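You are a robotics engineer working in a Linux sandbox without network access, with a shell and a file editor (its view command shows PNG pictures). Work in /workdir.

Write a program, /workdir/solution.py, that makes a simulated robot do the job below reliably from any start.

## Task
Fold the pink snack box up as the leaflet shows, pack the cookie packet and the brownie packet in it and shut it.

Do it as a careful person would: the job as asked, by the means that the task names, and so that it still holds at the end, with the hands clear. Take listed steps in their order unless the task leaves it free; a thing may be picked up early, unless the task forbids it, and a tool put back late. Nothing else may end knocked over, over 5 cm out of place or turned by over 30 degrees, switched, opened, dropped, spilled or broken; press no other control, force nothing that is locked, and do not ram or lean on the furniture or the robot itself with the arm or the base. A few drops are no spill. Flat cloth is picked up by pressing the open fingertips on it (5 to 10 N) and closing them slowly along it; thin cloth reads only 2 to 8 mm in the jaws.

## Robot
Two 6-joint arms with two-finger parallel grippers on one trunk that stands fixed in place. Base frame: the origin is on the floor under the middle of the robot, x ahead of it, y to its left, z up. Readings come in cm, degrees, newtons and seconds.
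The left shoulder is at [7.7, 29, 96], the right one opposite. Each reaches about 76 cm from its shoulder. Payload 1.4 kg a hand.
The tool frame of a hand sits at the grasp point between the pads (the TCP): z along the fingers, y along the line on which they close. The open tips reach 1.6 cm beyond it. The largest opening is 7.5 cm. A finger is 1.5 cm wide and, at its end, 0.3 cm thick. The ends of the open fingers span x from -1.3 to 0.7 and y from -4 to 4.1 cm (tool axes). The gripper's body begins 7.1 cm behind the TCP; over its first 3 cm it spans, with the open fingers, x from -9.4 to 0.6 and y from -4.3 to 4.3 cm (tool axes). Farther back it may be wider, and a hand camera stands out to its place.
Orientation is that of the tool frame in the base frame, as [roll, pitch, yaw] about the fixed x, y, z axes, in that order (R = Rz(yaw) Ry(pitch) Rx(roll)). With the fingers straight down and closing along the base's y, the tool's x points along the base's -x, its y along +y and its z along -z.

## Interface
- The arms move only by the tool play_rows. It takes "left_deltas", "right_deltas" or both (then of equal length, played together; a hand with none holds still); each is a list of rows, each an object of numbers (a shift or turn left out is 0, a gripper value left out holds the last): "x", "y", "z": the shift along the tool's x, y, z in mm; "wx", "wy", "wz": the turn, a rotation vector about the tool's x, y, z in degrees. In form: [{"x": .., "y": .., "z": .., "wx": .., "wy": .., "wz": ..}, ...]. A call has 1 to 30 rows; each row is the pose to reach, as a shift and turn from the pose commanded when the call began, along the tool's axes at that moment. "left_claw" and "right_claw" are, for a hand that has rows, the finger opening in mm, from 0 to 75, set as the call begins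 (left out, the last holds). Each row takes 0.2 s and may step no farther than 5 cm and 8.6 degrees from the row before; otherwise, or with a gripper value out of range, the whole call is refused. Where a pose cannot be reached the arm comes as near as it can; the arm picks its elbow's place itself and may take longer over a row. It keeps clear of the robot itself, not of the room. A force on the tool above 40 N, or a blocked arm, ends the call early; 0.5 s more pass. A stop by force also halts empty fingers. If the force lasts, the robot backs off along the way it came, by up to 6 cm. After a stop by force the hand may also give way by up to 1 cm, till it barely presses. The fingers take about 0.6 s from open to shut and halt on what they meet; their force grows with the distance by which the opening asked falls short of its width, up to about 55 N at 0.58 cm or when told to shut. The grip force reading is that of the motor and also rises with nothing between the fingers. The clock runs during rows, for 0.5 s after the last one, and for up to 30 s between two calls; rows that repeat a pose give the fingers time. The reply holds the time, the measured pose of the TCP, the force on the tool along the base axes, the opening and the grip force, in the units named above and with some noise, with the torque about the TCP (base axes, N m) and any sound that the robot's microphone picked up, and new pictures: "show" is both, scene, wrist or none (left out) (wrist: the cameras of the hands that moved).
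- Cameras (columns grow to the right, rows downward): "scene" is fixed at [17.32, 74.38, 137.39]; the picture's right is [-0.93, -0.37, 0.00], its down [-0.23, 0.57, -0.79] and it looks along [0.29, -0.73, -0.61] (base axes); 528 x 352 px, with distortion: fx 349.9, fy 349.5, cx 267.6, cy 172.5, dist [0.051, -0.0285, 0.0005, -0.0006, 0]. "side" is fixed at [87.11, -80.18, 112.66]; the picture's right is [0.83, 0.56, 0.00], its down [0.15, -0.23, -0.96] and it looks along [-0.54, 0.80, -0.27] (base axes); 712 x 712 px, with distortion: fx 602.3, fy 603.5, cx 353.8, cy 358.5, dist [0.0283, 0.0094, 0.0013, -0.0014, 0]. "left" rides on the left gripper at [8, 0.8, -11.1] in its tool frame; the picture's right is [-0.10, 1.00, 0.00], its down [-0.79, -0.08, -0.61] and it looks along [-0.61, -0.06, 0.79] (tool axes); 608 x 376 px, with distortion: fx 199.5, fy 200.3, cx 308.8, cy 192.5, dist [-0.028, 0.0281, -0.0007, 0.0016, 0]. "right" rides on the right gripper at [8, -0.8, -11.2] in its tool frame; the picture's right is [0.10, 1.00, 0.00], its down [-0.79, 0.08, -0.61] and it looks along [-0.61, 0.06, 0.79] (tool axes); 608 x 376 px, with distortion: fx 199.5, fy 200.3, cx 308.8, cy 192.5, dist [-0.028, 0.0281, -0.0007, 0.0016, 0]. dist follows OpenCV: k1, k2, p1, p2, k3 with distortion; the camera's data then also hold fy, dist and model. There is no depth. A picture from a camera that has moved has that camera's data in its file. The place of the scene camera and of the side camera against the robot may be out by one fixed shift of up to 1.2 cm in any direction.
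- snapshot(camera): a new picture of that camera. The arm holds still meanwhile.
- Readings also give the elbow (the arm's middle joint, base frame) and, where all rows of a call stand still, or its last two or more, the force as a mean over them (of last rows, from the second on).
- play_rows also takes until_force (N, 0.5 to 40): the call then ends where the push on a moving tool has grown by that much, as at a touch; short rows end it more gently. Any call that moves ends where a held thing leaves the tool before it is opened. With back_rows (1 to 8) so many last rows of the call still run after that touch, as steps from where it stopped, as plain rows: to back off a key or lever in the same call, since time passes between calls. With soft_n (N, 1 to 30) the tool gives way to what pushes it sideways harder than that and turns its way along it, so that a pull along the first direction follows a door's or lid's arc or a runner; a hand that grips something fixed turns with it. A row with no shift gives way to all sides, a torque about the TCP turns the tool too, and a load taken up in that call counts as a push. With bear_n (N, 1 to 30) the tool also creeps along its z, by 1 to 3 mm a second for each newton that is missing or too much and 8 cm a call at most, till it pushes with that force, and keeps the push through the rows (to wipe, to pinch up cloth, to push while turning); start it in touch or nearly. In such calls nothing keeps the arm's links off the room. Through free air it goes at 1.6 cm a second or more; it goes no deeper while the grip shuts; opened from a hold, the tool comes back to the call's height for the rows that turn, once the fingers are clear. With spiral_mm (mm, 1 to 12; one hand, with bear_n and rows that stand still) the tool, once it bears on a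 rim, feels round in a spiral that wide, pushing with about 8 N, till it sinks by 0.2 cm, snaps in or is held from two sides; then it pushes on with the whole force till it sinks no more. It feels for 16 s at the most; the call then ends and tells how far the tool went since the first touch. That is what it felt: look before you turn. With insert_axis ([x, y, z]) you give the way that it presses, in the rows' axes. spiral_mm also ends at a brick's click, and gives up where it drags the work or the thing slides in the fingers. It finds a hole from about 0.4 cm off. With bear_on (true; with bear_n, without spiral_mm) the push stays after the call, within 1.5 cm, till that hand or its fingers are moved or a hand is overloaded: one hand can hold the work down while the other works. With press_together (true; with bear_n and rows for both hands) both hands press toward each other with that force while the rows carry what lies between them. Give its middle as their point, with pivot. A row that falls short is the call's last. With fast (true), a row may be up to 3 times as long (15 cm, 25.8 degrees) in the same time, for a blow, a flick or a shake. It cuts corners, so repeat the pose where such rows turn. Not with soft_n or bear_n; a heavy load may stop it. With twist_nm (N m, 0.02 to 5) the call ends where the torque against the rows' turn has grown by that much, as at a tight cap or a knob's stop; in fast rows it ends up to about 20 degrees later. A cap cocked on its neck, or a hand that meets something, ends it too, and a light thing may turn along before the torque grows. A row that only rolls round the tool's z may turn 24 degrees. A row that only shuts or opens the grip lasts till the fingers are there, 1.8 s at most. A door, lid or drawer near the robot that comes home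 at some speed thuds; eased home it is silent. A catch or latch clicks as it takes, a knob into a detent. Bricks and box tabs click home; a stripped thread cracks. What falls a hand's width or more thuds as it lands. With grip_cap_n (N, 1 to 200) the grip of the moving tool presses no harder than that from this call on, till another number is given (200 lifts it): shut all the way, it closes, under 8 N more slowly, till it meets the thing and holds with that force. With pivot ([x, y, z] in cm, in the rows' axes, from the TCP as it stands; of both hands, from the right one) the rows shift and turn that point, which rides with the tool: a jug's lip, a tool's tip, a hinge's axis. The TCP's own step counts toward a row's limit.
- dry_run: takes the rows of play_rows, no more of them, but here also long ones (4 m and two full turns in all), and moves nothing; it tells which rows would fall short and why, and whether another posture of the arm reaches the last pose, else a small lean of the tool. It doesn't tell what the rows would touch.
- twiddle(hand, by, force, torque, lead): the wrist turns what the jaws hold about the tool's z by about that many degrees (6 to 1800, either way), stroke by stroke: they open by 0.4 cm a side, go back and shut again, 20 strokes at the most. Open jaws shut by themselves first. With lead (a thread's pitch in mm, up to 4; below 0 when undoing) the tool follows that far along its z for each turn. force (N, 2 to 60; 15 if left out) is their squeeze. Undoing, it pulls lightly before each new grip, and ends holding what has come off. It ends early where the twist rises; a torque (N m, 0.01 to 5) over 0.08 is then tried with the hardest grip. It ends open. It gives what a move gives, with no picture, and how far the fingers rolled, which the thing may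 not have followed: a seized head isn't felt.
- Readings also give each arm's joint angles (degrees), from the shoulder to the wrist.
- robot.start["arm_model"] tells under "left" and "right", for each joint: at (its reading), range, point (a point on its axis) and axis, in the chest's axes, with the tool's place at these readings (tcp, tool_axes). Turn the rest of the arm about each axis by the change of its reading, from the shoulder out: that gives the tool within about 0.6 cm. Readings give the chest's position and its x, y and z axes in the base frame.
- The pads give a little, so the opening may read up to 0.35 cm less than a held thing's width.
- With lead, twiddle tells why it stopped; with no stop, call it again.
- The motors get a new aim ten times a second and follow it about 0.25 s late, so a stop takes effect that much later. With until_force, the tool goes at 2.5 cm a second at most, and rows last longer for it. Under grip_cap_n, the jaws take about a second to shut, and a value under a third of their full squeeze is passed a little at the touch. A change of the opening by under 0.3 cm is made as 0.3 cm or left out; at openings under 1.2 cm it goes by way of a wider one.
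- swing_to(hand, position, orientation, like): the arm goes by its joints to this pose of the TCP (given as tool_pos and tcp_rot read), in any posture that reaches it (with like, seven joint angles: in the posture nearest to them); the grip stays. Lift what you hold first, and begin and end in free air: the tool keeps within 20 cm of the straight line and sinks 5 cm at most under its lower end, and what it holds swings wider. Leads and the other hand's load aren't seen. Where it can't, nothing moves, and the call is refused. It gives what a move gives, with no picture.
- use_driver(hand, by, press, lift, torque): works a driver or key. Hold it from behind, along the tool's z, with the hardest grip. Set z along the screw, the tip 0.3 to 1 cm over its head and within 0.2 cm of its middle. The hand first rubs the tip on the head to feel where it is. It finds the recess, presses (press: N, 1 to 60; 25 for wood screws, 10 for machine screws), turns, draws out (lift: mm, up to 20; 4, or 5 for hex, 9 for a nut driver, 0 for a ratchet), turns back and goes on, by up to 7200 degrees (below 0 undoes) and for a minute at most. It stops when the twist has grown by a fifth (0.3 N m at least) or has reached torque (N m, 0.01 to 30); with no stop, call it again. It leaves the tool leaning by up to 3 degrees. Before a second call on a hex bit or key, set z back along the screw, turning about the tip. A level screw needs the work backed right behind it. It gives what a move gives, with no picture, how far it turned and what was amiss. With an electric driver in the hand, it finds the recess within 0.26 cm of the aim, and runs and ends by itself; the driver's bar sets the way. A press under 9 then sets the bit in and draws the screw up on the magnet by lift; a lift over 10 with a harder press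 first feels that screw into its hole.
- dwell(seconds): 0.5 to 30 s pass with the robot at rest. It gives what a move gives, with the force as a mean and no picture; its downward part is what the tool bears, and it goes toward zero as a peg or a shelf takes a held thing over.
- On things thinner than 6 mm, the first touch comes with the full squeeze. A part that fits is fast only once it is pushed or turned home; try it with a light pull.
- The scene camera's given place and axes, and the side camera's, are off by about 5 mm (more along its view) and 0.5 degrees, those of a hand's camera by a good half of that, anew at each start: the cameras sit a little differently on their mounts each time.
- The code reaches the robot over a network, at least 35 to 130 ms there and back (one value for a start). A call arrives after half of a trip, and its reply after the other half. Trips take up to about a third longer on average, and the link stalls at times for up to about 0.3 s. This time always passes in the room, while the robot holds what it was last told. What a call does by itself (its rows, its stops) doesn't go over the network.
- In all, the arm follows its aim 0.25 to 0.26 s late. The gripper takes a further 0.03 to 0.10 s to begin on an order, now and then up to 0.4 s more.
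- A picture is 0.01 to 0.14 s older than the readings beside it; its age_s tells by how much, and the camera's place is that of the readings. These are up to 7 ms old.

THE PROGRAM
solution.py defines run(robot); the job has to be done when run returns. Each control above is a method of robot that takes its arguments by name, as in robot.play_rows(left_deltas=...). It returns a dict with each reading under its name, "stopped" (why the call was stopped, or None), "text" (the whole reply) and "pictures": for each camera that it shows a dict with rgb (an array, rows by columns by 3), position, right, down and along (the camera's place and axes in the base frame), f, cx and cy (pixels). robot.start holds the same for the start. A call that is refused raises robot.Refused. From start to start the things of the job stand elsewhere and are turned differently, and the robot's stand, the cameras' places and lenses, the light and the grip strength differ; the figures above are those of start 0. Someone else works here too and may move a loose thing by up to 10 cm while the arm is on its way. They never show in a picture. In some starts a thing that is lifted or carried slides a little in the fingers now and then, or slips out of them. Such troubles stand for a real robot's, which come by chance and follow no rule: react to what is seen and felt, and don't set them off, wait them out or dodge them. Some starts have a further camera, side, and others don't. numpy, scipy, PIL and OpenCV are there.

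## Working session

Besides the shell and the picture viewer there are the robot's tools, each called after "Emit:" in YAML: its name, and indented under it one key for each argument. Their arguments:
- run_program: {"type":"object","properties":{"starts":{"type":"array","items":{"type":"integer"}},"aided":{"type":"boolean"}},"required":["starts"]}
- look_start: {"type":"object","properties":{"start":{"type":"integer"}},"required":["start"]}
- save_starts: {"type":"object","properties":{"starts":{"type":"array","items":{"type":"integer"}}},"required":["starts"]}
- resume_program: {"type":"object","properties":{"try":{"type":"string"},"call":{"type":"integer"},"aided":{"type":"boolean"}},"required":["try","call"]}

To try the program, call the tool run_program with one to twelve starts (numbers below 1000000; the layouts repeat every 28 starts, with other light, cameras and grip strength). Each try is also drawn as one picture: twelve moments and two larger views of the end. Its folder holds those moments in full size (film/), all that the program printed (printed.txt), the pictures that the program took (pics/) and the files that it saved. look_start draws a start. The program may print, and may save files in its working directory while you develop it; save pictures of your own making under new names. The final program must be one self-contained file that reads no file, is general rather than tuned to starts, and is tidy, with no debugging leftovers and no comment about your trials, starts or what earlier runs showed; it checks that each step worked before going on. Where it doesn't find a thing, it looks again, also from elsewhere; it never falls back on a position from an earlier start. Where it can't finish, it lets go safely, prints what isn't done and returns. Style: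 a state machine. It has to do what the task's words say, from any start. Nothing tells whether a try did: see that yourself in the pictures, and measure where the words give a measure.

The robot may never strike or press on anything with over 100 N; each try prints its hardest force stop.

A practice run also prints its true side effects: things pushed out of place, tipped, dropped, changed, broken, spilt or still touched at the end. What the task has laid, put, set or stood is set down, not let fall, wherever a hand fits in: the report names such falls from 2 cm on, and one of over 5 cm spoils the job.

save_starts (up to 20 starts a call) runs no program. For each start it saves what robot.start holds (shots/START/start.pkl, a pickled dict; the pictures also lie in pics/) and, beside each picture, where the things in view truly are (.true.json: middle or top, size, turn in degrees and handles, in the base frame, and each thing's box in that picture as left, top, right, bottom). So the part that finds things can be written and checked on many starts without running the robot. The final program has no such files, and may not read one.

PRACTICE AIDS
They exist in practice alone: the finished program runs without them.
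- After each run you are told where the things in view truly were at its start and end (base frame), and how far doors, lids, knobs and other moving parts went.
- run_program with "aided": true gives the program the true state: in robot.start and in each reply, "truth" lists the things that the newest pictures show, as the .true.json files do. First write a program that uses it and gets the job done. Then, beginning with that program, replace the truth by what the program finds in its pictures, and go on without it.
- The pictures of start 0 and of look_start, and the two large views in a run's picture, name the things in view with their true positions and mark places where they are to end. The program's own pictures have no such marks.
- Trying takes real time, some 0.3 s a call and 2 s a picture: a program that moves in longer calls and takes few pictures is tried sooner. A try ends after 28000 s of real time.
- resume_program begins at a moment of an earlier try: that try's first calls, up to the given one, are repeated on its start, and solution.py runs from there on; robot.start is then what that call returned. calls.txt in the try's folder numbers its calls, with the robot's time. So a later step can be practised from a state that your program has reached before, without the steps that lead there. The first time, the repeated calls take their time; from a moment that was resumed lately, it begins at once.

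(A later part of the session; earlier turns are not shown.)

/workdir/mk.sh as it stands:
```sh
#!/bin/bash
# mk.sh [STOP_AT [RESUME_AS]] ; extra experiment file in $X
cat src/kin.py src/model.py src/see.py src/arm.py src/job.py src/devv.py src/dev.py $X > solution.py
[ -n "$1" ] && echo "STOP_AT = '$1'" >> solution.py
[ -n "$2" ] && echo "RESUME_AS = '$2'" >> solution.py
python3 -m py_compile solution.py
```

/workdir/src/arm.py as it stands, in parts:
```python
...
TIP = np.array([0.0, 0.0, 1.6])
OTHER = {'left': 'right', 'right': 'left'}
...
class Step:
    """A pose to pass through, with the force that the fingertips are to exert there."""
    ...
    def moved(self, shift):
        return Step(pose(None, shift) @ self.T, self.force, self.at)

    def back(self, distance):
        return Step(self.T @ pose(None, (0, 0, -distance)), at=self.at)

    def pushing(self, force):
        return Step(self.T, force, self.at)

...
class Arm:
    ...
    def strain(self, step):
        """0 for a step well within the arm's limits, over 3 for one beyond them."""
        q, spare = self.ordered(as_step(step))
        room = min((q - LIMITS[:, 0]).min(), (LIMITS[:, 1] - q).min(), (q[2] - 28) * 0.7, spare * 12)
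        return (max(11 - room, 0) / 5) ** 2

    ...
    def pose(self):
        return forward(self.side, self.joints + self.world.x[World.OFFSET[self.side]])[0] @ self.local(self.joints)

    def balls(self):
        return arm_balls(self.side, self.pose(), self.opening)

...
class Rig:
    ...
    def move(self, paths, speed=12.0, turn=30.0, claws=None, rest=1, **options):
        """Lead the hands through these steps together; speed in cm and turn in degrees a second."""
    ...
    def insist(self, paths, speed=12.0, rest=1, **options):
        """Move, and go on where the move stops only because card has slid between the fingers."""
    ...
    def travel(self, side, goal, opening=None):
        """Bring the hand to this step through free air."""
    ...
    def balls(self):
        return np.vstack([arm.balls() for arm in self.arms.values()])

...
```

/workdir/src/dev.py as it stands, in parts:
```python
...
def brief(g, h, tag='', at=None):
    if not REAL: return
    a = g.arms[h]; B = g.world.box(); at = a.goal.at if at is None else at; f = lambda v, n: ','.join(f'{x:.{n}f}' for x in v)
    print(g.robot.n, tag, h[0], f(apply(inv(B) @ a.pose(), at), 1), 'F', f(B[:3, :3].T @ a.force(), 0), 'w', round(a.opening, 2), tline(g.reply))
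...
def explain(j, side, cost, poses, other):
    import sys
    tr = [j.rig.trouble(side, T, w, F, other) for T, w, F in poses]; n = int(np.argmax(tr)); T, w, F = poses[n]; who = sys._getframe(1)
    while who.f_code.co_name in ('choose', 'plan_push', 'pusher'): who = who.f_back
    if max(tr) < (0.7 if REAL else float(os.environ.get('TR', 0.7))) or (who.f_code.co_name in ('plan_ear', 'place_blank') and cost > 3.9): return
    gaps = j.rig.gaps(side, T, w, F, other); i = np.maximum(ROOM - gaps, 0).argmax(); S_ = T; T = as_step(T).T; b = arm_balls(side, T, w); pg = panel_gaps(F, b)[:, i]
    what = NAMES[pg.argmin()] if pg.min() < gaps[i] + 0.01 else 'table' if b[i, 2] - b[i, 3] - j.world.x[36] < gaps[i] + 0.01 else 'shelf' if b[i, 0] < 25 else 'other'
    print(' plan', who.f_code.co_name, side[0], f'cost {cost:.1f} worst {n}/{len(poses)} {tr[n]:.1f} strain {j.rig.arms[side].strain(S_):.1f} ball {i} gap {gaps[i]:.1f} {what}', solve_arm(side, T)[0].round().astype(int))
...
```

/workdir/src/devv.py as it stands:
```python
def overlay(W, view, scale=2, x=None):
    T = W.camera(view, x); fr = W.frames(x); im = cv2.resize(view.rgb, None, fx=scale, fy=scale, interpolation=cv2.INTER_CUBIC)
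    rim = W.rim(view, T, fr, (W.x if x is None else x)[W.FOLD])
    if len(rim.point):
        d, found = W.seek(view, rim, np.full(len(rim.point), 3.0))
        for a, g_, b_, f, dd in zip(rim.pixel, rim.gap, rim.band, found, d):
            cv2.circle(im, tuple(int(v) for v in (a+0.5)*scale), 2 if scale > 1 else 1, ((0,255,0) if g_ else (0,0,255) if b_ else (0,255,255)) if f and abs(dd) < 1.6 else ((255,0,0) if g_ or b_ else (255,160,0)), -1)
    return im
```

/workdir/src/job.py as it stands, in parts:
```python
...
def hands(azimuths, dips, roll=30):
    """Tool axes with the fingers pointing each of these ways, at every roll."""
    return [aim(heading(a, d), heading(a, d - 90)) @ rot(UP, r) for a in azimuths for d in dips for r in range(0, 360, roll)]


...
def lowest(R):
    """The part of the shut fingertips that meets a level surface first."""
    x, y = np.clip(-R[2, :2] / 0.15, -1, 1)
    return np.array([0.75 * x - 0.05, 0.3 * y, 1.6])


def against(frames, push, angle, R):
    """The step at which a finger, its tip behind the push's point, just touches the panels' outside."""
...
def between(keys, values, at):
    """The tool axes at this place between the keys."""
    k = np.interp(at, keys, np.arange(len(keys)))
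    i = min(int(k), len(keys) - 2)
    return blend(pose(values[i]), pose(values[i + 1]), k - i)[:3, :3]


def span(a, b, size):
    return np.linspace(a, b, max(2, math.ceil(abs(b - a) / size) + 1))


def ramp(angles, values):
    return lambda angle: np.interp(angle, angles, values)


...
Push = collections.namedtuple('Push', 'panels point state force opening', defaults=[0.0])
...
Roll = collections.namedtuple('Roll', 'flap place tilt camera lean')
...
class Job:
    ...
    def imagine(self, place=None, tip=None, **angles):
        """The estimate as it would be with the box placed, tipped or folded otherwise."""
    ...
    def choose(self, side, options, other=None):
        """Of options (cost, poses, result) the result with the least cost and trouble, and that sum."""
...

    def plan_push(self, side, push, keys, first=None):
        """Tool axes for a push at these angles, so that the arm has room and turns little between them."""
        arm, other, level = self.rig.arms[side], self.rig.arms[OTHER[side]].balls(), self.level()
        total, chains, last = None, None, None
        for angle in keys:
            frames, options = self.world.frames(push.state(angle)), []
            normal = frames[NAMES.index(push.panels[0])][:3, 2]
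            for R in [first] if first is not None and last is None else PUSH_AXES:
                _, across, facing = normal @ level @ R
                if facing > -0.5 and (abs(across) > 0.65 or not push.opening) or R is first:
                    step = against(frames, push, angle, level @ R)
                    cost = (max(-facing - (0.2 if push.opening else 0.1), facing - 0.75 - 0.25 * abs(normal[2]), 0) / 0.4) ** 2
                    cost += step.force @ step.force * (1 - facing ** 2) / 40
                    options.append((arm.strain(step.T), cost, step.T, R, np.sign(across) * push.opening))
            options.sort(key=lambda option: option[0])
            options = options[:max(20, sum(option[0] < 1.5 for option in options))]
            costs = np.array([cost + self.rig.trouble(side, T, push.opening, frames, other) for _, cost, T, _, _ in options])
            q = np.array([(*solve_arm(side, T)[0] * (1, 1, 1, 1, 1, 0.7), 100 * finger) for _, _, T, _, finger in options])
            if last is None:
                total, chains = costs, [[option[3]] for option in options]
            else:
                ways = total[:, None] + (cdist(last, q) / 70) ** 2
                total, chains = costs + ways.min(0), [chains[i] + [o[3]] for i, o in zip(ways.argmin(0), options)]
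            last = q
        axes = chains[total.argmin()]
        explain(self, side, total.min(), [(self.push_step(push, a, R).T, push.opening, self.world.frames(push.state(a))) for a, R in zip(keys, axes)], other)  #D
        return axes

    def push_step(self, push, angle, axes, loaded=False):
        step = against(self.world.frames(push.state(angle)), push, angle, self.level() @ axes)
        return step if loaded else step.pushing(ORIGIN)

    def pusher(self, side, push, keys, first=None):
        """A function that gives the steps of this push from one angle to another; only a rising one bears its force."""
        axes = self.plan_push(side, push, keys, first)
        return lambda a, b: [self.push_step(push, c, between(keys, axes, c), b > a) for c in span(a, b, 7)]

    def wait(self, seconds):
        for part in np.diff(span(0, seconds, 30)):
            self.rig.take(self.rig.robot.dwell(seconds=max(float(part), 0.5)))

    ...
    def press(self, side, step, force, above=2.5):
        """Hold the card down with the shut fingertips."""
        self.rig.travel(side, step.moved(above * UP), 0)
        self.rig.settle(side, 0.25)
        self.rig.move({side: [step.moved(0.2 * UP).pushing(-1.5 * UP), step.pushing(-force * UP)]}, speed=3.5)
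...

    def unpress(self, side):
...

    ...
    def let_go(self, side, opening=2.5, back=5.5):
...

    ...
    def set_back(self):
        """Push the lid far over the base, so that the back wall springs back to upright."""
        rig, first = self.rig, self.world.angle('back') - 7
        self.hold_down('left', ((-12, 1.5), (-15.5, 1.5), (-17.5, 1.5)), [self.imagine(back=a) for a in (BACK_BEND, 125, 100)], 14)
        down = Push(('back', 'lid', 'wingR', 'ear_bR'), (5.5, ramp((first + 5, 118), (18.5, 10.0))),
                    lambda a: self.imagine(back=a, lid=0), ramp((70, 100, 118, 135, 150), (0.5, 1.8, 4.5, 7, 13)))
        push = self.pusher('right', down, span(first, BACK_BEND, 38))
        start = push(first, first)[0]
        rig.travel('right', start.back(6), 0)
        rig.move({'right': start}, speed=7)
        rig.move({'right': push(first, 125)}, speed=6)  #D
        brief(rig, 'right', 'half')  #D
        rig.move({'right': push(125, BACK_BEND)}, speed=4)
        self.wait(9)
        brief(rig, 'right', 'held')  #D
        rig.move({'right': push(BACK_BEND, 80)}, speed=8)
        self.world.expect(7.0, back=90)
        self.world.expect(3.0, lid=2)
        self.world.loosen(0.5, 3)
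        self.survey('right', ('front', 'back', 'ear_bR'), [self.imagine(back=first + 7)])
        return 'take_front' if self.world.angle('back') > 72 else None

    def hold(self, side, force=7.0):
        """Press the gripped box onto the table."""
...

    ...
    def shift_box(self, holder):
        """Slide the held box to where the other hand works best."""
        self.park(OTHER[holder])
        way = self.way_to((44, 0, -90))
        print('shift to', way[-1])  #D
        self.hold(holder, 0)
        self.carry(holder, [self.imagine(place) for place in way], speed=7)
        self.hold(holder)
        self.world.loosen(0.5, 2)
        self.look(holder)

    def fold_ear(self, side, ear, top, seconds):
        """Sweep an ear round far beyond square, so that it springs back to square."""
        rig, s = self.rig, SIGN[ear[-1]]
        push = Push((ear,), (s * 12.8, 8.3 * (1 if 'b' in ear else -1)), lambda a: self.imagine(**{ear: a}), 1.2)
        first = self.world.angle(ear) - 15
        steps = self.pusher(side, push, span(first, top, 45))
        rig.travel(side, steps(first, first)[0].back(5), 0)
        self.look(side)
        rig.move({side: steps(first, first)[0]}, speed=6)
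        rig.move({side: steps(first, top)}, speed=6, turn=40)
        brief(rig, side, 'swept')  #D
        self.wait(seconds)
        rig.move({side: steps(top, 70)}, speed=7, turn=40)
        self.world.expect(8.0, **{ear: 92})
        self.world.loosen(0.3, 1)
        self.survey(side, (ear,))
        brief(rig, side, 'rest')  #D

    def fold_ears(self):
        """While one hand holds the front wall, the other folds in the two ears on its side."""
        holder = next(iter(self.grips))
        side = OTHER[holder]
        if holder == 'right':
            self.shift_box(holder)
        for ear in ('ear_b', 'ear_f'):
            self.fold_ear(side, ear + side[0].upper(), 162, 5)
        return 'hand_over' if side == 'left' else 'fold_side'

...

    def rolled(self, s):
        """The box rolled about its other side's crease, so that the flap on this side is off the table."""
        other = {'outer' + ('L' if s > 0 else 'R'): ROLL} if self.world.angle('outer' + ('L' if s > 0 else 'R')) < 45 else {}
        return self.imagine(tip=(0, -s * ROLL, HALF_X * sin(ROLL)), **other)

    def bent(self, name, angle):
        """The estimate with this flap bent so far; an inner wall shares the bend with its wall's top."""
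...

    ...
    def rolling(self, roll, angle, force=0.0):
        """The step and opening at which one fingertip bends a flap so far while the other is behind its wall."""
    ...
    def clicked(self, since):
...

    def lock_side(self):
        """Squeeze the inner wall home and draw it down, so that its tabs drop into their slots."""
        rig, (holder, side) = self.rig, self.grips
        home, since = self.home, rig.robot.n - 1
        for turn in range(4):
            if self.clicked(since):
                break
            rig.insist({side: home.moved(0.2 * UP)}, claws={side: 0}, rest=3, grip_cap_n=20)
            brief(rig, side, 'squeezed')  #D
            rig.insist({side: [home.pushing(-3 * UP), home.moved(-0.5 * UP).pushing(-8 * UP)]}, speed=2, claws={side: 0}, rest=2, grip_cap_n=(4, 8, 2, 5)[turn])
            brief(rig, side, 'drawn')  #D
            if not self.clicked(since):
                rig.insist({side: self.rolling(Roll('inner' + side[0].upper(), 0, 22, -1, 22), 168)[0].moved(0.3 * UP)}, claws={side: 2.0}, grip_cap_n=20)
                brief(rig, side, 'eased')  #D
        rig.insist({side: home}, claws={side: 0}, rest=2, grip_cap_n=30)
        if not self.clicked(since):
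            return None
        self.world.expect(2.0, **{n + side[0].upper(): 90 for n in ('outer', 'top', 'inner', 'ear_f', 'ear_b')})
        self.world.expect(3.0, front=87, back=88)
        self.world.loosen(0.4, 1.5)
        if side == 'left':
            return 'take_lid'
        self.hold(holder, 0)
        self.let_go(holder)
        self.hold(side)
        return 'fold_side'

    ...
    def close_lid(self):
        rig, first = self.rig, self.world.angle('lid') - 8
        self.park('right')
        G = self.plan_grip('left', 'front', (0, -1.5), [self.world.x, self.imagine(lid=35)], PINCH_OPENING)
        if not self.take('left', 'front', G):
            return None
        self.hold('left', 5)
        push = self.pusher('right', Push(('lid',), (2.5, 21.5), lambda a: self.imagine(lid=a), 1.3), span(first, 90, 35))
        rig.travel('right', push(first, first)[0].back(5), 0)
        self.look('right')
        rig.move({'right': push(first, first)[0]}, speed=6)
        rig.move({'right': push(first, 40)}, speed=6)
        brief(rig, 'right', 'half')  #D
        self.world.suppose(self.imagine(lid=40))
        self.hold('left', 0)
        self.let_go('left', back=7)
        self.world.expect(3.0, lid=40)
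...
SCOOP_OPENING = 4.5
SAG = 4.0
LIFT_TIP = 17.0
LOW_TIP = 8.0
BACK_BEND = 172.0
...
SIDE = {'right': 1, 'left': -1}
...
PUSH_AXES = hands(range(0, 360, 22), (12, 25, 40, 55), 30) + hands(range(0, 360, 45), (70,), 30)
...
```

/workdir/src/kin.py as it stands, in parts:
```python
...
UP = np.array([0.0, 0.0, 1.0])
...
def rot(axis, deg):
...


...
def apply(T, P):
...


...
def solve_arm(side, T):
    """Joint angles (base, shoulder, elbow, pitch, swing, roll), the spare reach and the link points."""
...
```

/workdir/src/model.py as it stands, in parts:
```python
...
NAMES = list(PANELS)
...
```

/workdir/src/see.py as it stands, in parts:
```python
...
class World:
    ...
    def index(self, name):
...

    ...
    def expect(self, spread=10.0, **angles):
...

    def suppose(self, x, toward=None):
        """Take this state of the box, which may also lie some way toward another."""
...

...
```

```bash
cd /workdir && ./mk.sh && ls runs/021_start25 | head -50 && cat runs/021_start25/out.txt | tail -60
```

```text
calls.txt
ck_085_set_back.key
ck_085_set_back.pkl
ck_096_take_front.key
ck_096_take_front.pkl
ck_106_fold_ears.key
ck_106_fold_ears.pkl
ck_128_hand_over.key
ck_128_hand_over.pkl
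ck_138_fold_ears.key
ck_138_fold_ears.pkl
ck_155_fold_side.key
ck_155_fold_side.pkl
ck_178_fold_side.key
ck_178_fold_side.pkl
ck_197_take_lid.key
ck_197_take_lid.pkl
ck_207_None.key
ck_207_None.pkl
film
film.png
log.pkl
o077_left.jpg
o084_left.jpg
o095_right.jpg
o098_right.jpg
o105_left.jpg
o105_right.jpg
o111_right.jpg
o113_left.jpg
o119_left.jpg
o121_left.jpg
o127_left.jpg
o130_left.jpg
o134_left.jpg
o140_right.jpg
o146_right.jpg
o148_right.jpg
o154_right.jpg
o157_right.jpg
o173_right.jpg
o180_left.jpg
o196_left.jpg
o201_left.jpg
o206_left.jpg
out.txt
pics
printed.txt
solution.py
127 look  l 0.85 n162 d 0.4,-0.1,-0.8  
127 rest l -11.4,-0.3,12.6 F 1,-0,-2 w 0.0 efL=94
== 128 t336 -> hand_over F=87 B=71 lid=9 efR=1 efL=94 ebL=97 tL=-1 box=43.6,0.1,-88
130 look  l 0.81 n171 d 0.4,-0.0,-1.1  
132 round l -5.1,-6.2,4.1 F 0,-0,0 w 2.6 box=43.6,0.0,-88
133 shut l -5.0,-6.2,4.1 F -0,-0,0 w 0.25 F=88 B=72
134 look  l 0.93 n116 d 0.4,-0.1,-1.3  
== 138 t354 -> fold_ears F=89 B=72 efR=1 efL=94 ebL=97 tL=-1 box=43.7,-0.1,-88
140 look  r 0.99 n116 d 0.5,-0.2,-0.9  
142 swept r 4.9,5.1,2.5 F -1,1,-0 w 0.0 B=75 ebR=153
146 look  r 0.79 n102 d 0.3,-0.5,-0.4  
146 rest r 14.8,4.6,11.7 F -2,1,-2 w 0.0 ebR=91
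148 look  r 0.62 n187 d 0.4,-0.5,-0.2  
150 swept r 4.8,-3.7,2.4 F -2,-1,-1 w 0.0 efR=154 tL=0
154 look  r 0.80 n110 d 0.5,-0.5,-0.4  
154 rest r 15.1,-1.8,10.9 F -2,1,-3 w 0.0 efR=92 box=43.7,-0.2,-88
== 155 t417 -> fold_side F=89 B=75 efR=92 ebR=91 efL=94 ebL=97 box=43.7,-0.2,-88
side Roll(flap='innerR', place=0, tilt=22, camera=-1, lean=22) 50
157 look  r 0.67 n163 d 0.4,-0.7,-0.0  
159 carried l -5.9,-5.9,4.2 F 2,1,-1 w 0.24 efL=93 ebL=96 oL=10 box=43.9,0.1,-88,t10,z77.6
160 under r 18.3,-0.4,-2.9 F -2,1,-1 w 0.0 
161 carried l -5.5,-5.5,4.6 F -1,-0,-0 w 0.24 F=86 oR=9 tR=5 iR=4 oL=1 box=44.3,-0.4,-88,t2,z76.5
163 outer r 9.5,0.3,10.1 F -1,0,-1 w 0.0 F=88 B=76 oR=78 tR=6 iR=6 box=44.3,0.0,-88
164 roll 25 r 6.8,0.3,10.1 F -1,-0,-2 w 2.49 oR=91 tR=12 iR=10
165 roll 50 r 5.0,0.2,9.2 F -1,1,-3 w 4.19 efR=93 ebR=93 tR=32 iR=14
166 roll 75 r 3.8,0.2,7.1 F 1,0,-2 w 5.3 ebR=98 oR=90 tR=63 iR=13
167 roll 100 r 4.1,0.2,5.3 F 2,-0,-3 w 5.61 B=77 efR=92 ebR=93 oR=88 tR=57 iR=47
168 roll 122 r 5.0,0.2,3.8 F 2,-0,-3 w 4.72 ebR=89 tR=46 iR=83
169 roll 140 r 5.4,0.2,3.5 F 2,1,-5 w 3.64 tR=44 iR=91
170 shut r 6.9,0.4,3.0 F 0,2,-6 w 2.44 B=79 oR=89 tR=42 iR=108
171 squeezed r 7.3,0.3,2.8 F 0,2,-10 w 1.51 B=80 efR=91 ebR=90 oR=90 tR=48 iR=117 box=44.4,0.0,-88
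173 look  r 0.22 n155 d 0.3,-0.7,3.4 oR=95/89 tR=90/51 iR=90/112 efL=105/93 
173 opened r 7.4,-1.2,1.8 F 2,-0,2 w 3.05 B=81 efR=90 ebR=89 oR=89 tR=51 iR=112
174 shut r 7.6,-0.9,1.9 F 1,0,-0 w 0.88 B=82 ebR=90 oR=91 tR=56 iR=123
== 178 t465 -> fold_side F=88 B=82 efR=90 ebR=90 oR=90 tR=59 iR=121 efL=93 ebL=96 oL=1 box=44.5,-0.3,-87
 plan fold_side l cost 1.0 worst 3/6 0.8 strain 0.0 ball 11 gap -0.3 ear_fL [-33  38  98  26 103 -36]
side Roll(flap='innerL', place=0, tilt=22, camera=-1, lean=22) 50
180 look  l 0.41 n133 d -0.6,-0.0,-3.9 oR=93/90 tR=81/59 iR=91/120 efL=90 
182 carried r 9.2,0.0,3.4 F -1,1,-2 w 0.83 F=87 B=83 iR=120 box=44.0,-0.8,-87,t9,z77.5
183 under l -18.0,-0.1,-2.8 F -1,-1,1 w 0.0 box=44.0,-0.7,-87,t9,z77.6
184 carried r 9.0,0.4,3.8 F 0,0,-1 w 0.83 tR=60 oL=7 tL=4 iL=3 box=44.7,-0.7,-88,t1,z76.8
186 outer l -9.5,-0.1,10.0 F 1,-0,-1 w 0.0 oL=78 tL=6 iL=6 box=44.5,-1.0,-88
187 roll 25 l -6.7,-0.2,10.0 F 1,-0,-1 w 2.49 oL=91 tL=12 iL=10
188 roll 50 l -4.7,-0.1,8.8 F -1,-0,-1 w 4.2 iR=119 efL=94 tL=37 iL=14 box=44.4,-1.0,-87
189 roll 75 l -3.9,-0.1,6.8 F -1,-1,-1 w 5.3 oL=88 tL=70 iL=13
190 roll 100 l -4.1,-0.1,5.6 F -1,1,-5 w 5.61 ebL=97 oL=86 tL=81 iL=20
191 roll 122 l -4.8,-0.0,4.3 F -1,1,-5 w 4.71 ebL=94 tL=60 iL=66
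192 roll 140 l -6.1,-0.0,2.8 F -2,-0,-3 w 3.63 efL=91 ebL=89 oL=88 tL=79 iL=76 box=44.4,-1.0,-88
193 shut l -7.1,0.1,2.1 F -1,1,-2 w 1.68 efL=90 ebL=90 oL=89 tL=76 iL=93 box=44.5,-1.0,-88
194 squeezed l -7.5,0.0,2.0 F -1,1,-6 w 0.91 oL=90 tL=69 iL=111
196 look  l 0.43 n140 d -0.1,0.2,-1.0 ebR=135/90 tR=72/60 iR=92/119 wR=12 ebL=79/89 tL=96/72 iL=91/100 
196 opened l -8.4,-0.7,0.9 F -1,-0,3 w 3.02 ebL=89 oL=89 tL=72 iL=100
197 shut l -8.0,-0.3,1.4 F -2,-0,2 w 0.91 F=86 ebL=90 oL=90 tL=70 iL=111 box=44.5,-0.9,-88
== 197 t530 -> take_lid F=86 B=83 efR=90 ebR=90 oR=90 tR=60 iR=119 efL=90 ebL=90 oL=90 tL=70 iL=111 box=44.5,-0.9,-88
 plan take_lid l cost 1.1 worst 0/2 0.9 strain 0.0 ball 49 gap 0.6 wingL [-11  50  79  20  17  48]
201 look  l 0.26 n93 d 0.2,2.0,5.1 ebR=139/90 tR=71/60 iR=92/120 efL=90 ebL=81 oL=92 tL=96/43 iL=91/60 
204 round l -9.1,10.7,12.6 F 9,-0,-4 w 2.5 F=85 ebL=88 tL=43 iL=60 wL=-7 box=45.2,-1.7,-91
205 shut l -8.7,10.7,12.5 F 7,-1,-3 w 0.0 wL=-15 box=45.3,-1.8,-92
206 look  l 0.26 n48 d -0.4,2.9,8.6 lid=9 ebR=170/90 oR=103/90 tR=71/60 iR=92/119 efL=90 ebL=100/88 oL=92 tL=96/43 iL=91/60 
== 207 t593 -> None F=84 B=83 efR=90 ebR=90 oR=90 tR=60 iR=119 ebL=88 tL=43 iL=60 wL=-14 box=45.3,-1.9,-92
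```

Emit:
resume_program:
  try: "021_start25"
  call: 85
  aided: true

```text
start 25: the program ran to its end; ended at 442 s after 102 calls; force stops 0; side effects: snack box front is still touched; snack box right side is still touched; snack box right roll is still touched; snack box right inner is still touched; picture: runs/022_start25/film.png
truly, at the start (base frame, cm): pink snack box middle [45.2, 7.1, 76.1], turned -106.0 degrees; cookie packet middle [60.1, -20.4, 77.6], turned -130.0 degrees; pink snack box inside top [45.6, 7.0, 76.3], turned -106.0 degrees; brownie packet middle [54.5, -27.2, 77.6], turned -130.0 degrees; pink snack box front wall middle [36.8, 9.5, 76.1], turned to 0.0 degrees (shut 90.0, open 0.0); pink snack box right front ear middle [33.8, -1.3, 76.1], turned to -0.0 degrees (shut 90.0, open 0.0); pink snack box left front ear middle [39.9, 20.3, 76.1], turned to -0.0 degrees (shut 90.0, open 0.0); pink snack box right outer wall middle [42.1, -3.9, 76.1], turned to 0.0 degrees (shut 90.0, open 0.0); pink snack box right wall top middle [41.2, -6.8, 76.1], turned to 0.0 degrees (shut 90.0, open 0.0); pink snack box left outer wall middle [48.3, 18.2, 76.1], turned to 0.0 degrees (shut 90.0, open 0.0); pink snack box right inner wall middle [40.4, -9.6, 76.1], turned to 0.0 degrees (shut 90.0, open 0.0); pink snack box left wall top middle [49.2, 21.1, 76.1], turned to 0.0 degrees (shut 90.0, open 0.0); pink snack box back wall middle [53.7, 4.7, 76.1], turned to -0.0 degrees (shut 90.0, open 0.0); pink snack box left inner wall middle [50.0, 23.9, 76.1], turned to 0.0 degrees (shut 90.0, open 0.0); pink snack box right back ear middle [50.5, -6.0, 76.1], turned to 0.0 degrees (shut 90.0, open 0.0); pink snack box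 left back ear middle [56.6, 15.5, 76.1], turned to 0.0 degrees (shut 90.0, open 0.0)
truly, at the end (base frame, cm): pink snack box middle [44.6, 0.3, 76.1], turned -86.0 degrees; cookie packet middle [60.1, -20.4, 77.6], turned -130.0 degrees; pink snack box inside top [45.0, 0.3, 76.3], turned -86.0 degrees; brownie packet middle [54.5, -27.2, 77.6], turned -130.0 degrees; pink snack box right wall top middle [45.2, -8.4, 81.8], turned to 13.7 degrees (shut 90.0, open 0.0); pink snack box right inner wall middle [45.0, -6.0, 80.9], turned to 103.4 degrees (shut 90.0, open 0.0); pink snack box front wall middle [38.3, -0.1, 78.8], turned to 87.4 degrees (shut 90.0, open 0.0); pink snack box right outer wall middle [45.2, -8.5, 78.8], turned to 90.5 degrees (shut 90.0, open 0.0); pink snack box left front ear middle [40.4, 8.2, 78.8], turned to 96.7 degrees (shut 90.0, open 0.0); pink snack box right front ear middle [41.6, -8.3, 78.8], turned to 91.5 degrees (shut 90.0, open 0.0); pink snack box right back ear middle [49.5, -7.8, 79.4], turned to 91.4 degrees (shut 90.0, open 0.0); pink snack box right lid wing middle [53.1, -7.5, 87.6], turned to 70.6 degrees (shut 90.0, open 0.0); pink snack box left outer wall middle [43.8, 11.8, 76.2], turned to 0.9 degrees (shut 90.0, open 0.0); pink snack box left back ear middle [48.4, 8.7, 79.4], turned to 97.1 degrees (shut 90.0, open 0.0); pink snack box back wall middle [51.5, 0.8, 78.7], turned to 72.2 degrees (shut 90.0, open 0.0); pink snack box left wall top middle [43.6, 14.7, 76.2], turned to -0.2 degrees (shut 90.0, open 0.0)
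truly, parts that move: pink snack box front wall turns from 90 (shut) to 0 (open) degrees: 0 at the start, 0 to 90.2 on the way, 87.4 at the end; pink snack box right front ear turns from 90 (shut) to 0 (open) degrees: -0 at the start, -0 to 155.5 on the way, 91.5 at the end; pink snack box left front ear turns from 90 (shut) to 0 (open) degrees: -0 at the start, -0 to 165.3 on the way, 96.7 at the end; pink snack box right outer wall turns from 90 (shut) to 0 (open) degrees: 0 at the start, 0 to 90.6 on the way, 90.5 at the end; pink snack box right wall top turns from 90 (shut) to 0 (open) degrees: 0 at the start, 0 to 36.3 on the way, 13.7 at the end; pink snack box left outer wall turns from 90 (shut) to 0 (open) degrees: 0 at the start, -0.1 to 9.3 on the way, 0.9 at the end; pink snack box right inner wall turns from 90 (shut) to 0 (open) degrees: 0 at the start, 0 to 103.4 on the way, 103.4 at the end; pink snack box left wall top turns from 90 (shut) to 0 (open) degrees: 0 at the start, -0.6 to 0.4 on the way, -0.2 at the end
```

```bash
cd /workdir; cat runs/022_start25/out.txt
```

```text
resume /workdir/runs/021_start25/ck_085_set_back.key 0.05
88 press l -15.8,2.0,0.2 F 1,-0,-14 w 0.0 F=36 B=62 lid=1 tuck=-1 wR=2 efL=55 box=42.7,6.1,-91
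 plan set_back r cost 4.1 worst 0/5 1.0 strain 0.0 ball 20 gap 0.1 wingR [ 13  74  51  20 149  99]
91 half r 5.7,2.2,3.6 F -0,-2,-4 w 0.0 B=135 lid=2 ebR=-1 wR=1 ebL=-1 iL=1
93 held r 5.6,2.4,2.0 F -2,-2,-15 w 0.0 B=146 ebR=-23 ebL=-23
96 look  r 0.84 n122 d 0.3,0.0,-0.6  
== 97 t240 -> take_front F=36 B=86 lid=1 tuck=-1 efR=1 wR=1 efL=55 ebL=-9 tL=-1 iL=1 box=42.7,6.1,-91
99 look  r 0.87 n112 d 0.2,-0.1,-0.5  
101 scooped r 4.1,-5.5,5.5 F -1,3,-3 w 4.56 F=71
102 shut r 4.2,-5.7,5.5 F -2,4,-3 w 0.23 F=90 B=85 box=42.9,6.1,-91
106 look  l+r 0.72 n243 d 0.5,-0.0,-0.4  
== 107 t255 -> fold_ears F=90 B=85 lid=1 efR=1 efL=55 ebL=-9 tL=-1 box=42.9,6.1,-91
shift to [ 44.   0. -90.]
110 carried r 4.0,-6.0,6.2 F -1,-0,-1 w 0.23 F=85 ebR=-9 oR=1 box=43.8,0.4,-89,t2,z76.5
112 look  r 0.51 n80 d 0.5,-0.1,-1.6  
114 look  l 0.82 n104 d 0.7,0.1,-1.3  
116 swept l -4.4,5.4,3.2 F 0,1,-1 w 0.0 F=88 B=70 lid=0 ebL=166 box=43.2,-0.3,-88
120 look  l 0.87 n204 d 0.2,-0.3,-1.4  
120 rest l -13.5,2.2,12.4 F 1,0,-2 w 0.0 B=69 ebL=97
122 look  l 0.73 n240 d 0.2,-0.2,-1.2  
124 swept l -4.8,-4.4,2.3 F 1,-1,-1 w 0.0 efL=165
128 look  l 0.85 n188 d 0.3,-0.2,-0.8  
128 rest l -14.2,-0.6,10.9 F 2,0,-2 w 0.0 efL=97
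== 129 t315 -> hand_over F=88 B=69 efR=1 oR=1 efL=97 ebL=97 tL=-1 box=43.2,-0.3,-88
131 look  l 0.82 n160 d 0.2,-0.1,-1.3  
136 round l -3.9,-6.5,4.0 F -1,-0,1 w 2.6 
137 shut l -3.9,-6.2,4.0 F -1,-1,2 w 0.24 box=43.1,-0.3,-88
138 look  l 0.90 n114 d 0.2,-0.2,-1.6  
== 142 t334 -> fold_ears F=89 B=69 efR=1 ebR=-9 oR=1 efL=97 ebL=97 tL=-1 box=43.2,-0.4,-88
144 look  r 0.81 n110 d 0.3,-0.2,-1.0  
146 swept r 5.6,5.7,2.7 F -1,0,0 w 0.0 F=90 B=73 ebR=48 wR=123 box=44.2,1.1,-82
150 look  r 0.75 n129 d 0.4,-0.7,0.1 lid=-5/-0 wR=2/71 
150 rest r 10.5,2.6,14.5 F -1,1,-4 w 0.0 F=89 B=70 ebR=47 wR=71 box=44.2,0.8,-84
152 look  r 0.68 n95 d 0.4,-0.5,-0.0 wR=28 
154 swept r 4.7,-4.3,2.6 F -1,-1,-2 w 0.0 efR=155 tL=0 box=44.2,0.7,-84
158 look  r 0.76 n125 d 0.2,-0.4,-0.4 wR=27/71 efL=101/97 
158 rest r 11.5,-1.5,12.9 F -1,-0,-2 w 0.0 efR=91
== 159 t395 -> fold_side F=89 B=70 efR=91 ebR=47 oR=1 wR=71 efL=97 ebL=97 box=44.2,0.7,-84
side Roll(flap='innerR', place=0, tilt=22, camera=-1, lean=22) 50
161 look  r 0.74 n136 d 0.2,-0.5,-0.3 wR=26 efL=100/97 
163 carried l -4.5,-5.9,4.0 F 2,0,-1 w 0.24 F=88 oL=9 box=44.1,0.6,-86,t9,z77.6
164 under r 18.2,-0.3,-3.0 F -1,1,-0 w 0.0 box=44.2,0.5,-86,t9,z77.6
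165 carried l -4.0,-5.7,4.5 F -1,-0,-0 w 0.23 F=85 oR=10 tR=5 iR=5 oL=1 box=44.5,0.1,-86,t3,z76.5
167 outer r 9.3,0.2,10.2 F -1,1,-1 w 0.0 F=87 B=63 ebR=87 oR=84 tR=7 iR=6 box=44.5,0.3,-86
168 roll 25 r 7.0,0.3,10.1 F -2,0,-2 w 2.49 B=64 ebR=93 oR=90 tR=15 iR=14
169 roll 50 r 5.0,0.2,9.0 F -1,0,-3 w 4.19 ebR=97 tR=36 iR=18
170 roll 75 r 4.1,0.3,7.3 F 0,1,-4 w 5.29 ebR=95 tR=27 iR=52
171 roll 100 r 4.3,0.2,6.0 F 0,1,-6 w 5.6 ebR=90 oR=89 tR=16 iR=79
172 roll 122 r 4.7,0.3,5.7 F 0,3,-11 w 4.77 B=65 oR=90 tR=11 iR=87
173 roll 140 r 5.6,0.4,5.6 F -0,5,-14 w 3.86 efR=93 ebR=91 tR=7 iR=91
174 shut r 6.8,0.5,5.5 F -2,7,-16 w 3.86 B=66 oR=91 tR=8 iR=92
== 174 t419 -> lock_side F=87 B=66 efR=93 ebR=91 oR=91 tR=8 iR=92 wR=71 efL=97 ebL=97 oL=1 box=44.5,0.3,-86
175 squeezed r 7.1,0.6,5.7 F -2,6,-16 w 3.37 iR=93
176 drawn r 7.2,0.3,4.9 F -2,7,-25 w 3.17 B=67 efR=94
177 eased r 6.7,0.5,5.7 F -2,6,-15 w 2.82 iR=95
178 squeezed r 7.3,0.6,5.6 F -2,6,-16 w 2.68 B=68 iR=96
179 drawn r 7.4,0.3,4.9 F -2,7,-25 w 2.7 ebR=92 tR=10 iR=95
180 eased r 6.9,0.6,5.7 F -2,6,-15 w 2.45 B=69 iR=97
181 squeezed r 7.5,0.7,5.6 F -2,6,-16 w 2.31 iR=98
182 drawn r 7.6,0.4,4.9 F -3,7,-25 w 2.29 B=70 tR=12 iR=97
183 eased r 7.0,0.6,5.6 F -3,6,-15 w 2.18 iR=98
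184 squeezed r 7.7,0.7,5.6 F -2,6,-16 w 1.95 B=71 iR=100
185 drawn r 7.7,0.4,4.8 F -3,7,-25 w 1.97 tR=14 iR=99 box=44.6,0.3,-86
186 eased r 7.1,0.7,5.6 F -3,5,-15 w 2.1 B=72 efR=91 ebR=90 oR=90 tR=18 iR=96
== 187 t442 -> None F=87 B=72 efR=92 ebR=91 oR=90 tR=14 iR=103 wR=71 efL=97 ebL=97 oL=1 box=44.6,0.3,-86
```

View /workdir/runs/022_start25/film.png

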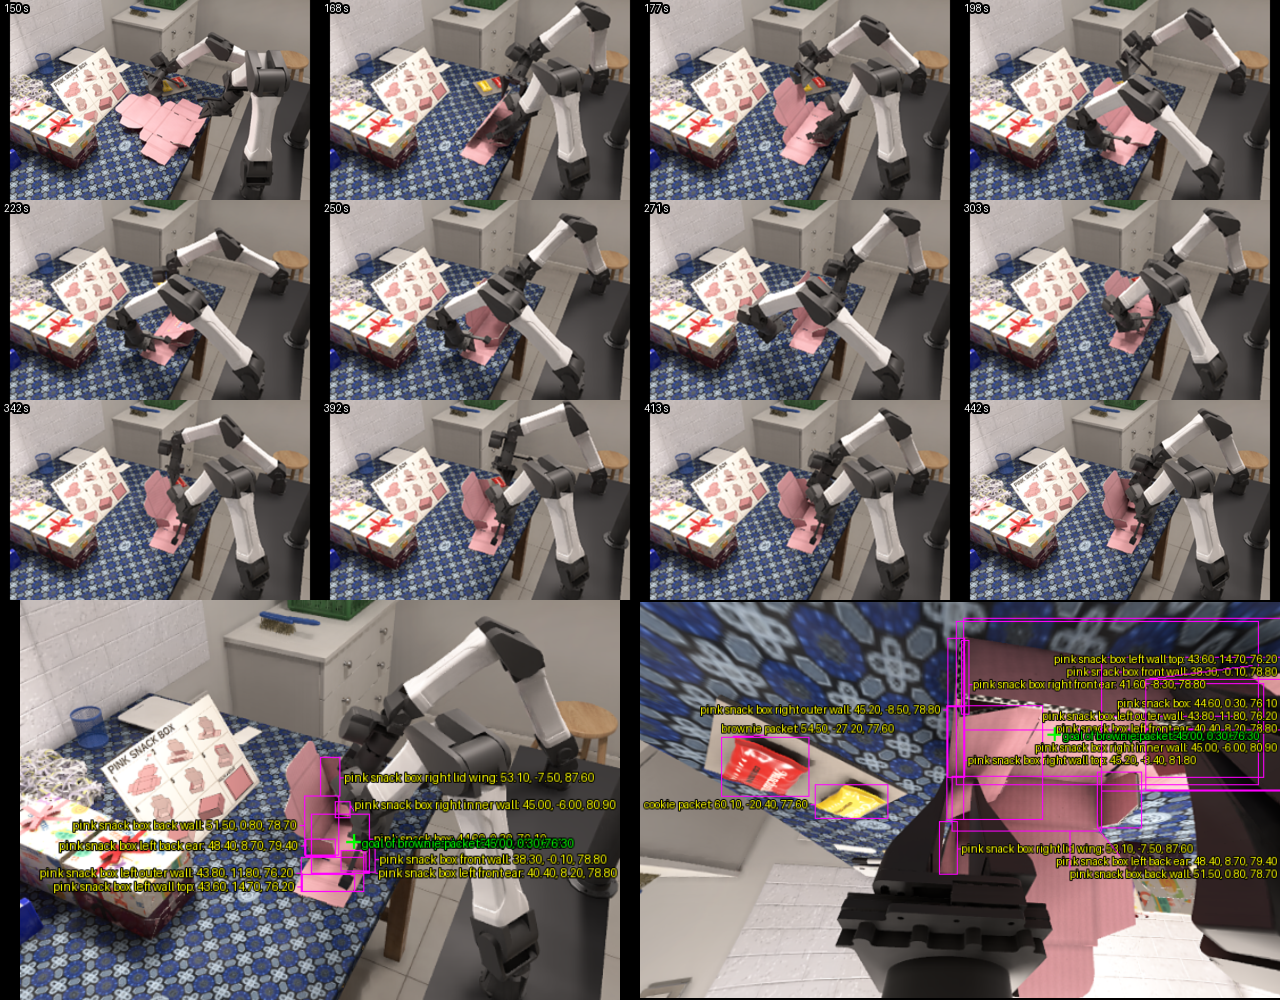

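```bash
cd /workdir
python3 - <<'E'
import re
s = open('src/job.py').read()
a = s.index("    def plan_push(self"); b = s.index("    def push_step(self")
new = '''    def plan_push(self, side, push, keys, first=None):
        """Tool axes for a push at these angles, so that the arm has room all the way and turns little."""
        arm, other, level = self.rig.arms[side], self.rig.arms[OTHER[side]].balls(), self.level()
        trouble = lambda step, frames: self.rig.trouble(side, step.T, push.opening, frames, other)
        layers, costs, joints = [], [], []
        for angle in keys:
            frames, options = self.world.frames(push.state(angle)), []
            normal = frames[NAMES.index(push.panels[0])][:3, 2]
            for R in [first] if first is not None and not layers else PUSH_AXES:
                _, across, facing = normal @ level @ R
                if facing > -0.5 and (abs(across) > 0.65 or not push.opening) or R is first:
                    step = against(frames, push, angle, level @ R)
                    cost = (max(-facing - (0.2 if push.opening else 0.1), facing - 0.75 - 0.25 * abs(normal[2]), 0) / 0.4) ** 2
                    cost += step.force @ step.force * (1 - facing ** 2) / 40
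                    options.append((arm.strain(step.T), cost, step, R, np.sign(across) * push.opening))
            options.sort(key=lambda option: option[0])
            options = options[:max(20, sum(option[0] < 1.5 for option in options))]
            entering = not layers and not push.opening
            costs.append(np.array([cost + max(trouble(step, frames), entering and trouble(step.back(ENTRY), frames))
                                   for _, cost, step, _, _ in options]))
            joints.append([(*solve_arm(side, step.T)[0] * (1, 1, 1, 1, 1, 0.7), 100 * finger) for _, _, step, _, finger in options])
            layers.append([option[3] for option in options])
        links, tried = [(cdist(a, b) / 70) ** 2 for a, b in zip(joints, joints[1:])], {}
        for _ in range(150):
            chain, total = cheapest(costs, links)
            axes = [layer[i] for layer, i in zip(layers, chain)]
            new = [link for link in zip(itertools.count(), chain, chain[1:]) if link not in tried]
            for k, i, j in new:
                worst = max(trouble(self.push_step(push, a, between(keys, axes, a)), self.world.frames(push.state(a)))
                            for a in span(keys[k], keys[k + 1], 12)[1:-1])
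                tried[k, i, j] = extra = max(2 * worst - costs[k][i] - costs[k + 1][j], 0)
                links[k][i, j] += extra
                if extra > 1:
                    links[k] += 0.1 * extra * np.outer(*(np.exp(-(cdist(q, [q[n]])[:, 0] / 40) ** 2) for q, n in zip(joints[k:], (i, j))))
            if not new:
                break
        explain(self, side, total, [(self.push_step(push, a, between(keys, axes, a)).T, push.opening, self.world.frames(push.state(a))) for a in span(keys[0], keys[-1], 7)], other)  #D
        return axes

'''
s = s[:a] + new + s[b:]
s = s.replace('''def span(a, b, size):''', '''def cheapest(costs, links):
    """The cheapest way to pick one of each layer, and what it costs."""
    total, before = costs[0], []
    for cost, link in zip(costs[1:], links):
        ways = total[:, None] + link
        total = cost + ways.min(0)
        before.append(ways.argmin(0))
    chain = [int(total.argmin())]
    for best in before[::-1]:
        chain.insert(0, int(best[chain[0]]))
    return chain, total.min()


def span(a, b, size):''')
s = s.replace("SAG = 4.0\n", "SAG = 4.0\nENTRY = 5.0\n")
s = s.replace("start.back(6), 0)", "start.back(ENTRY), 0)").replace("steps(first, first)[0].back(5)", "steps(first, first)[0].back(ENTRY)").replace("push(first, first)[0].back(5)", "push(first, first)[0].back(ENTRY)")
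open('src/job.py','w').write(s)
E
cat bench.py; cat fake.py | head -80
```

```text
import sys, os
if len(sys.argv)<2: sys.argv.append('25')
from fake import *
from solution import *
def job_at(place, st=25, **ang):
    f=Fake(st); j=S.Job(S.Spy(f)); j.world.x[World.PLACE]=place
    for k,v in ang.items(): j.world.x[j.world.index(k)]=v
    for h in BASE: j.rig.swing(h, PARK[h])
    return j
def why(j, side, T, w, frames, other=FAR_AWAY):
    g=j.rig.gaps(side,T,w,frames,other); lack=np.maximum(ROOM-g,0); i=lack.argmax()
    b=arm_balls(side,T,w); pg=panel_gaps(frames,b)[:,i]
    return f"tr {j.rig.trouble(side,T,w,frames,other):.2f} slack {slack(side,T):.0f} ball {i} gap {g[i]:.1f} ({NAMES[pg.argmin()]} {pg.min():.1f}, z {b[i,2]-b[i,3]-76:.1f}) q {solve_arm(side,T)[0].round()}"
# kinematic stand-in: checks that a program runs and that its poses are reachable
import pickle, sys, json, numpy as np, os
os.environ.setdefault('ST', sys.argv[1])
import solution as S
from scipy.spatial.transform import Rotation
RIG=[]
_init=S.Rig.__init__
def init(s,r): _init(s,r); RIG.append(s)
S.Rig.__init__=init
class Fake:
    def __init__(s,st):
        s.start=pickle.load(open(f'shots/{st}/start.pkl','rb'))
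        s.start['truth']=json.load(open(f'shots/{st}/pics/000_scene.true.json'))['things']
        s.r=dict(s.start); s.T={h:S.read_pose(s.r,h) for h in S.BASE}; s.t=0; s.n=0
        s.lens={h:S.inv(s.T[h])@S.View(h,s.r['pictures'][h]).given for h in S.BASE}
    def rep(s):
        for h,T in s.T.items(): s.r[h+'_tool_pos']=T[:3,3].tolist(); s.r[h+'_tcp_rot']=Rotation.from_matrix(T[:3,:3]).as_euler('xyz',degrees=True).tolist()
        s.r['time']=s.t; s.n+=1; return dict(s.r)
    def play_rows(s,**k):
        P={}
        for h in S.BASE:
            if h+'_deltas' in k:
                P[h]=[s.T[h]@S.pose(S.from_turn([r['wx'],r['wy'],r['wz']]),np.array([r['x'],r['y'],r['z']])/10) for r in k[h+'_deltas']]
                w=min(P[h],key=lambda T:S.slack(h,T))
                if S.slack(h,w)<2: print('call',s.n+1,h,'slack',round(S.slack(h,w),1),S.solve_arm(h,w)[0].round())
                s.T[h]=P[h][-1]; n=len(P[h])
            if h+'_claw' in k: s.r[h+'_gripper_width']=max(k[h+'_claw']/10, 0.2)
        g=99;lo=99;sh=99;pk=99
        for i in range(n):
            a,b=(S.arm_balls(h,P[h][i] if h in P else s.T[h],s.r[h+'_gripper_width']) for h in S.BASE)
            g=min(g,(np.linalg.norm(a[:,None,:3]-b[None,:,:3],axis=-1)-a[:,3:]-b[:,3]).min())
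            th=RIG[-1].things if RIG else []
            if len(th): pk=min(pk,(S.cdist(np.vstack([a,b])[:,:3],th[:,:3])-th[:,3]-np.vstack([a,b])[:,3:]).min())
            c=np.vstack([a[48:-8],b[48:-8]]); lo=min(lo,(c[:,2]-c[:,3]-76).min())
            sh=min(sh,(np.hypot(np.maximum(c[:,0]-14,0),np.maximum(c[:,2]-89.5,0))-c[:,3]).min())
        if g<1 or lo<0.5 or sh<1.5 or pk<0.7: print('call',s.n+1,'arms gap %.1f table %.1f shelf %.1f packets %.1f'%(g,lo,sh,pk))
        s.t+=0.2*n+0.6; return s.rep()
    def swing_to(s,hand,position,orientation):
        s.T[hand]=S.pose(Rotation.from_euler('xyz',orientation,degrees=True).as_matrix(),position); return s.rep()
    def snapshot(s,camera):
        p=dict(s.start['pictures'][camera]); p['rgb']=p['rgb']*0; s.t+=0.2
        if camera in S.BASE:
            C=s.T[camera]@s.lens[camera]; p.update(position=C[:3,3],right=C[:3,0],down=C[:3,1],along=C[:3,2])
        s.n+=1; return dict(pictures={camera:p},text='',stopped=None,truth=s.start['truth'])
    def dwell(s,seconds): s.t+=seconds; return s.rep()
S.Arm.give=lambda *a:0
S.Arm.lag=lambda *a:np.zeros(6)
def touch(self,side,step,way=None): self.move({side:step}); return 0.0
S.Rig.touch=touch
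S.Rig.look=lambda g,*c,**k:({'share':1.0,'seen':np.full(17,30.),'agreed':np.full(17,30.)},[g.view(x) for x in c])
S.Job.clicked=lambda s,since:s.rig.robot.n>since+2
if __name__=="__main__":
    f=Fake(int(sys.argv[1])%28); S.run(f); print("time",round(f.t),"calls",f.n)
```

```bash
cd /workdir && python3 - <<'E'
s = open('src/job.py').read()
s = s.replace("return 'hand_over' if side == 'left' else 'fold_side'", "return 'hand_over' if side == 'left' else 'square_back'")
s = s.replace('''    def rolled(self, s):''', '''    def square_back(self):
        """Folding the ears leaves the back wall leaning out; push it upright again."""
        rig, first = self.rig, self.world.angle('back') - 6
        lean = Push(('lid', 'wingR'), (6.0, 17.5), lambda a: self.imagine(back=a, lid=0), ramp((80, 95), (0.4, 1.0)))
        push = self.pusher('right', lean, (first, 95))
        start = push(first, first)[0]
        rig.travel('right', start.back(ENTRY), 0)
        rig.move({'right': start}, speed=8)
        rig.move({'right': push(first, 95)}, speed=6, rest=5)
        brief(rig, 'right', 'squared')  #D
        rig.move({'right': push(95, 76)}, speed=4)
        brief(rig, 'right', 'left')  #D
        self.world.expect(2.5, back=86, lid=1)
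        return 'fold_side'

    def rolled(self, s):''')
a = s.index("        home, since = self.home"); b = s.index("        self.world.expect(2.0, **{n + side[0].upper(): 90")
s = s[:a] + '''        home, since, s = self.home, rig.robot.n - 1, SIDE[side]
        roll = Roll('inner' + side[0].upper(), 0, 22, -1, 22)
        about = lambda step, a: Step(pose(None, apply(step.T, TIP)) @ pose(rot(self.level() @ (0, s, 0), a)) @ pose(None, -apply(step.T, TIP)) @ step.T, step.force)
        drag = lambda f: [home.pushing(-3 * UP), home.moved(-0.5 * UP).pushing(-f * UP)]
        for tag, path, w, cap in (('squeeze', home.moved(0.2 * UP), 0, 20), ('drag 4/8', drag(8), 0, 4), ('drag 8/15', drag(15), 0, 8),
                                  ('ease', self.rolling(roll, 168)[0], 2.0, 20), ('shut 6', home.pushing(-4 * UP), 0, 6), ('hard', home.pushing(-4 * UP), 0, 50),
                                  ('lean in', about(home, -12).pushing(-4 * UP), 0, 10), ('lean out', about(home, 12).pushing(-4 * UP), 0, 10), ('home', home, 0, 10)):
            if self.clicked(since):
                break
            rig.insist({side: path}, claws={side: w}, speed=2, rest=3, grip_cap_n=cap)
            brief(rig, side, tag)  #D
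        self.world.suppose(self.bent(roll.flap, 180))
        if not self.clicked(since):
            rig.insist({side: home}, claws={side: 0}, rest=2, grip_cap_n=30)
            self.hold(holder, 0)
            self.let_go(holder)
            options = []
            for v, R in itertools.product((-4.5, 4.5), hands(range(0, 360, 22), (75, 60, 48, 38), 30)):
                step = self.step((s * 8.45, v, 5.6), R, lowest(R))
                options.append(((R[2, 2] + 1) * 3, [(step.moved(0.2 * UP).pushing(-12 * UP), 0, self.world.frames()), (step.moved(2.5 * UP), 0, self.world.frames())], step))
            self.press(holder, self.choose(holder, options)[0], 14)
            for cap in (6, 2, 30):
                rig.insist({side: home}, claws={side: 0}, rest=3, grip_cap_n=cap)
                brief(rig, side, f'ridge {cap}')  #D
            self.unpress(holder)
        rig.insist({side: home}, claws={side: 0}, rest=2, grip_cap_n=30)
        brief(rig, side, 'end')  #D
        if not self.clicked(since):
            return None
''' + s[b:]
s = s.replace('''        self.hold(holder, 0)
        self.let_go(holder)
        self.hold(side)
        return 'fold_side\'''', '''        if holder in self.grips:
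            self.hold(holder, 0)
            self.let_go(holder)
        self.hold(side)
        return 'fold_side\'''')
open('src/job.py','w').write(s)
E
./mk.sh && time python3 fake.py 25
```

```text
== 18 t26 -> lift_ear 
plan_ear ('ear_fL', 'left') 0.12 [ 0.12  0.   -0.99] holder [ 5.47 -7.57  0.4 ] [ 0.21  0.03 -0.98]
== 35 t61 -> place_blank 
place ear_fL left [1.   0.09 0.  ] 85 True 2 2 0.22 [ 42.   6. -95.] 0.0
== 45 t72 -> prop_lid 
Traceback (most recent call last):
  File "/workdir/solution.py", line 1946, in run
    state = getattr(job, state)(); count += 1
  File "/workdir/solution.py", line 1410, in prop_lid
    self.fork_axes = self.plan_push('right', under, (LOW_TIP, LIFT_TIP - 3))[0]
                     ~~~~~~~~~~~~~~^^^^^^^^^^^^^^^^^^^^^^^^^^^^^^^^^^^^^^^^^
  File "/workdir/solution.py", line 1131, in plan_push
    worst = max(trouble(self.push_step(push, a, between(keys, axes, a)), self.world.frames(push.state(a)))
ValueError: max() iterable argument is empty

time 72 calls 45
real	0m4.273s
user	0m3.815s
sys	0m0.243s
```

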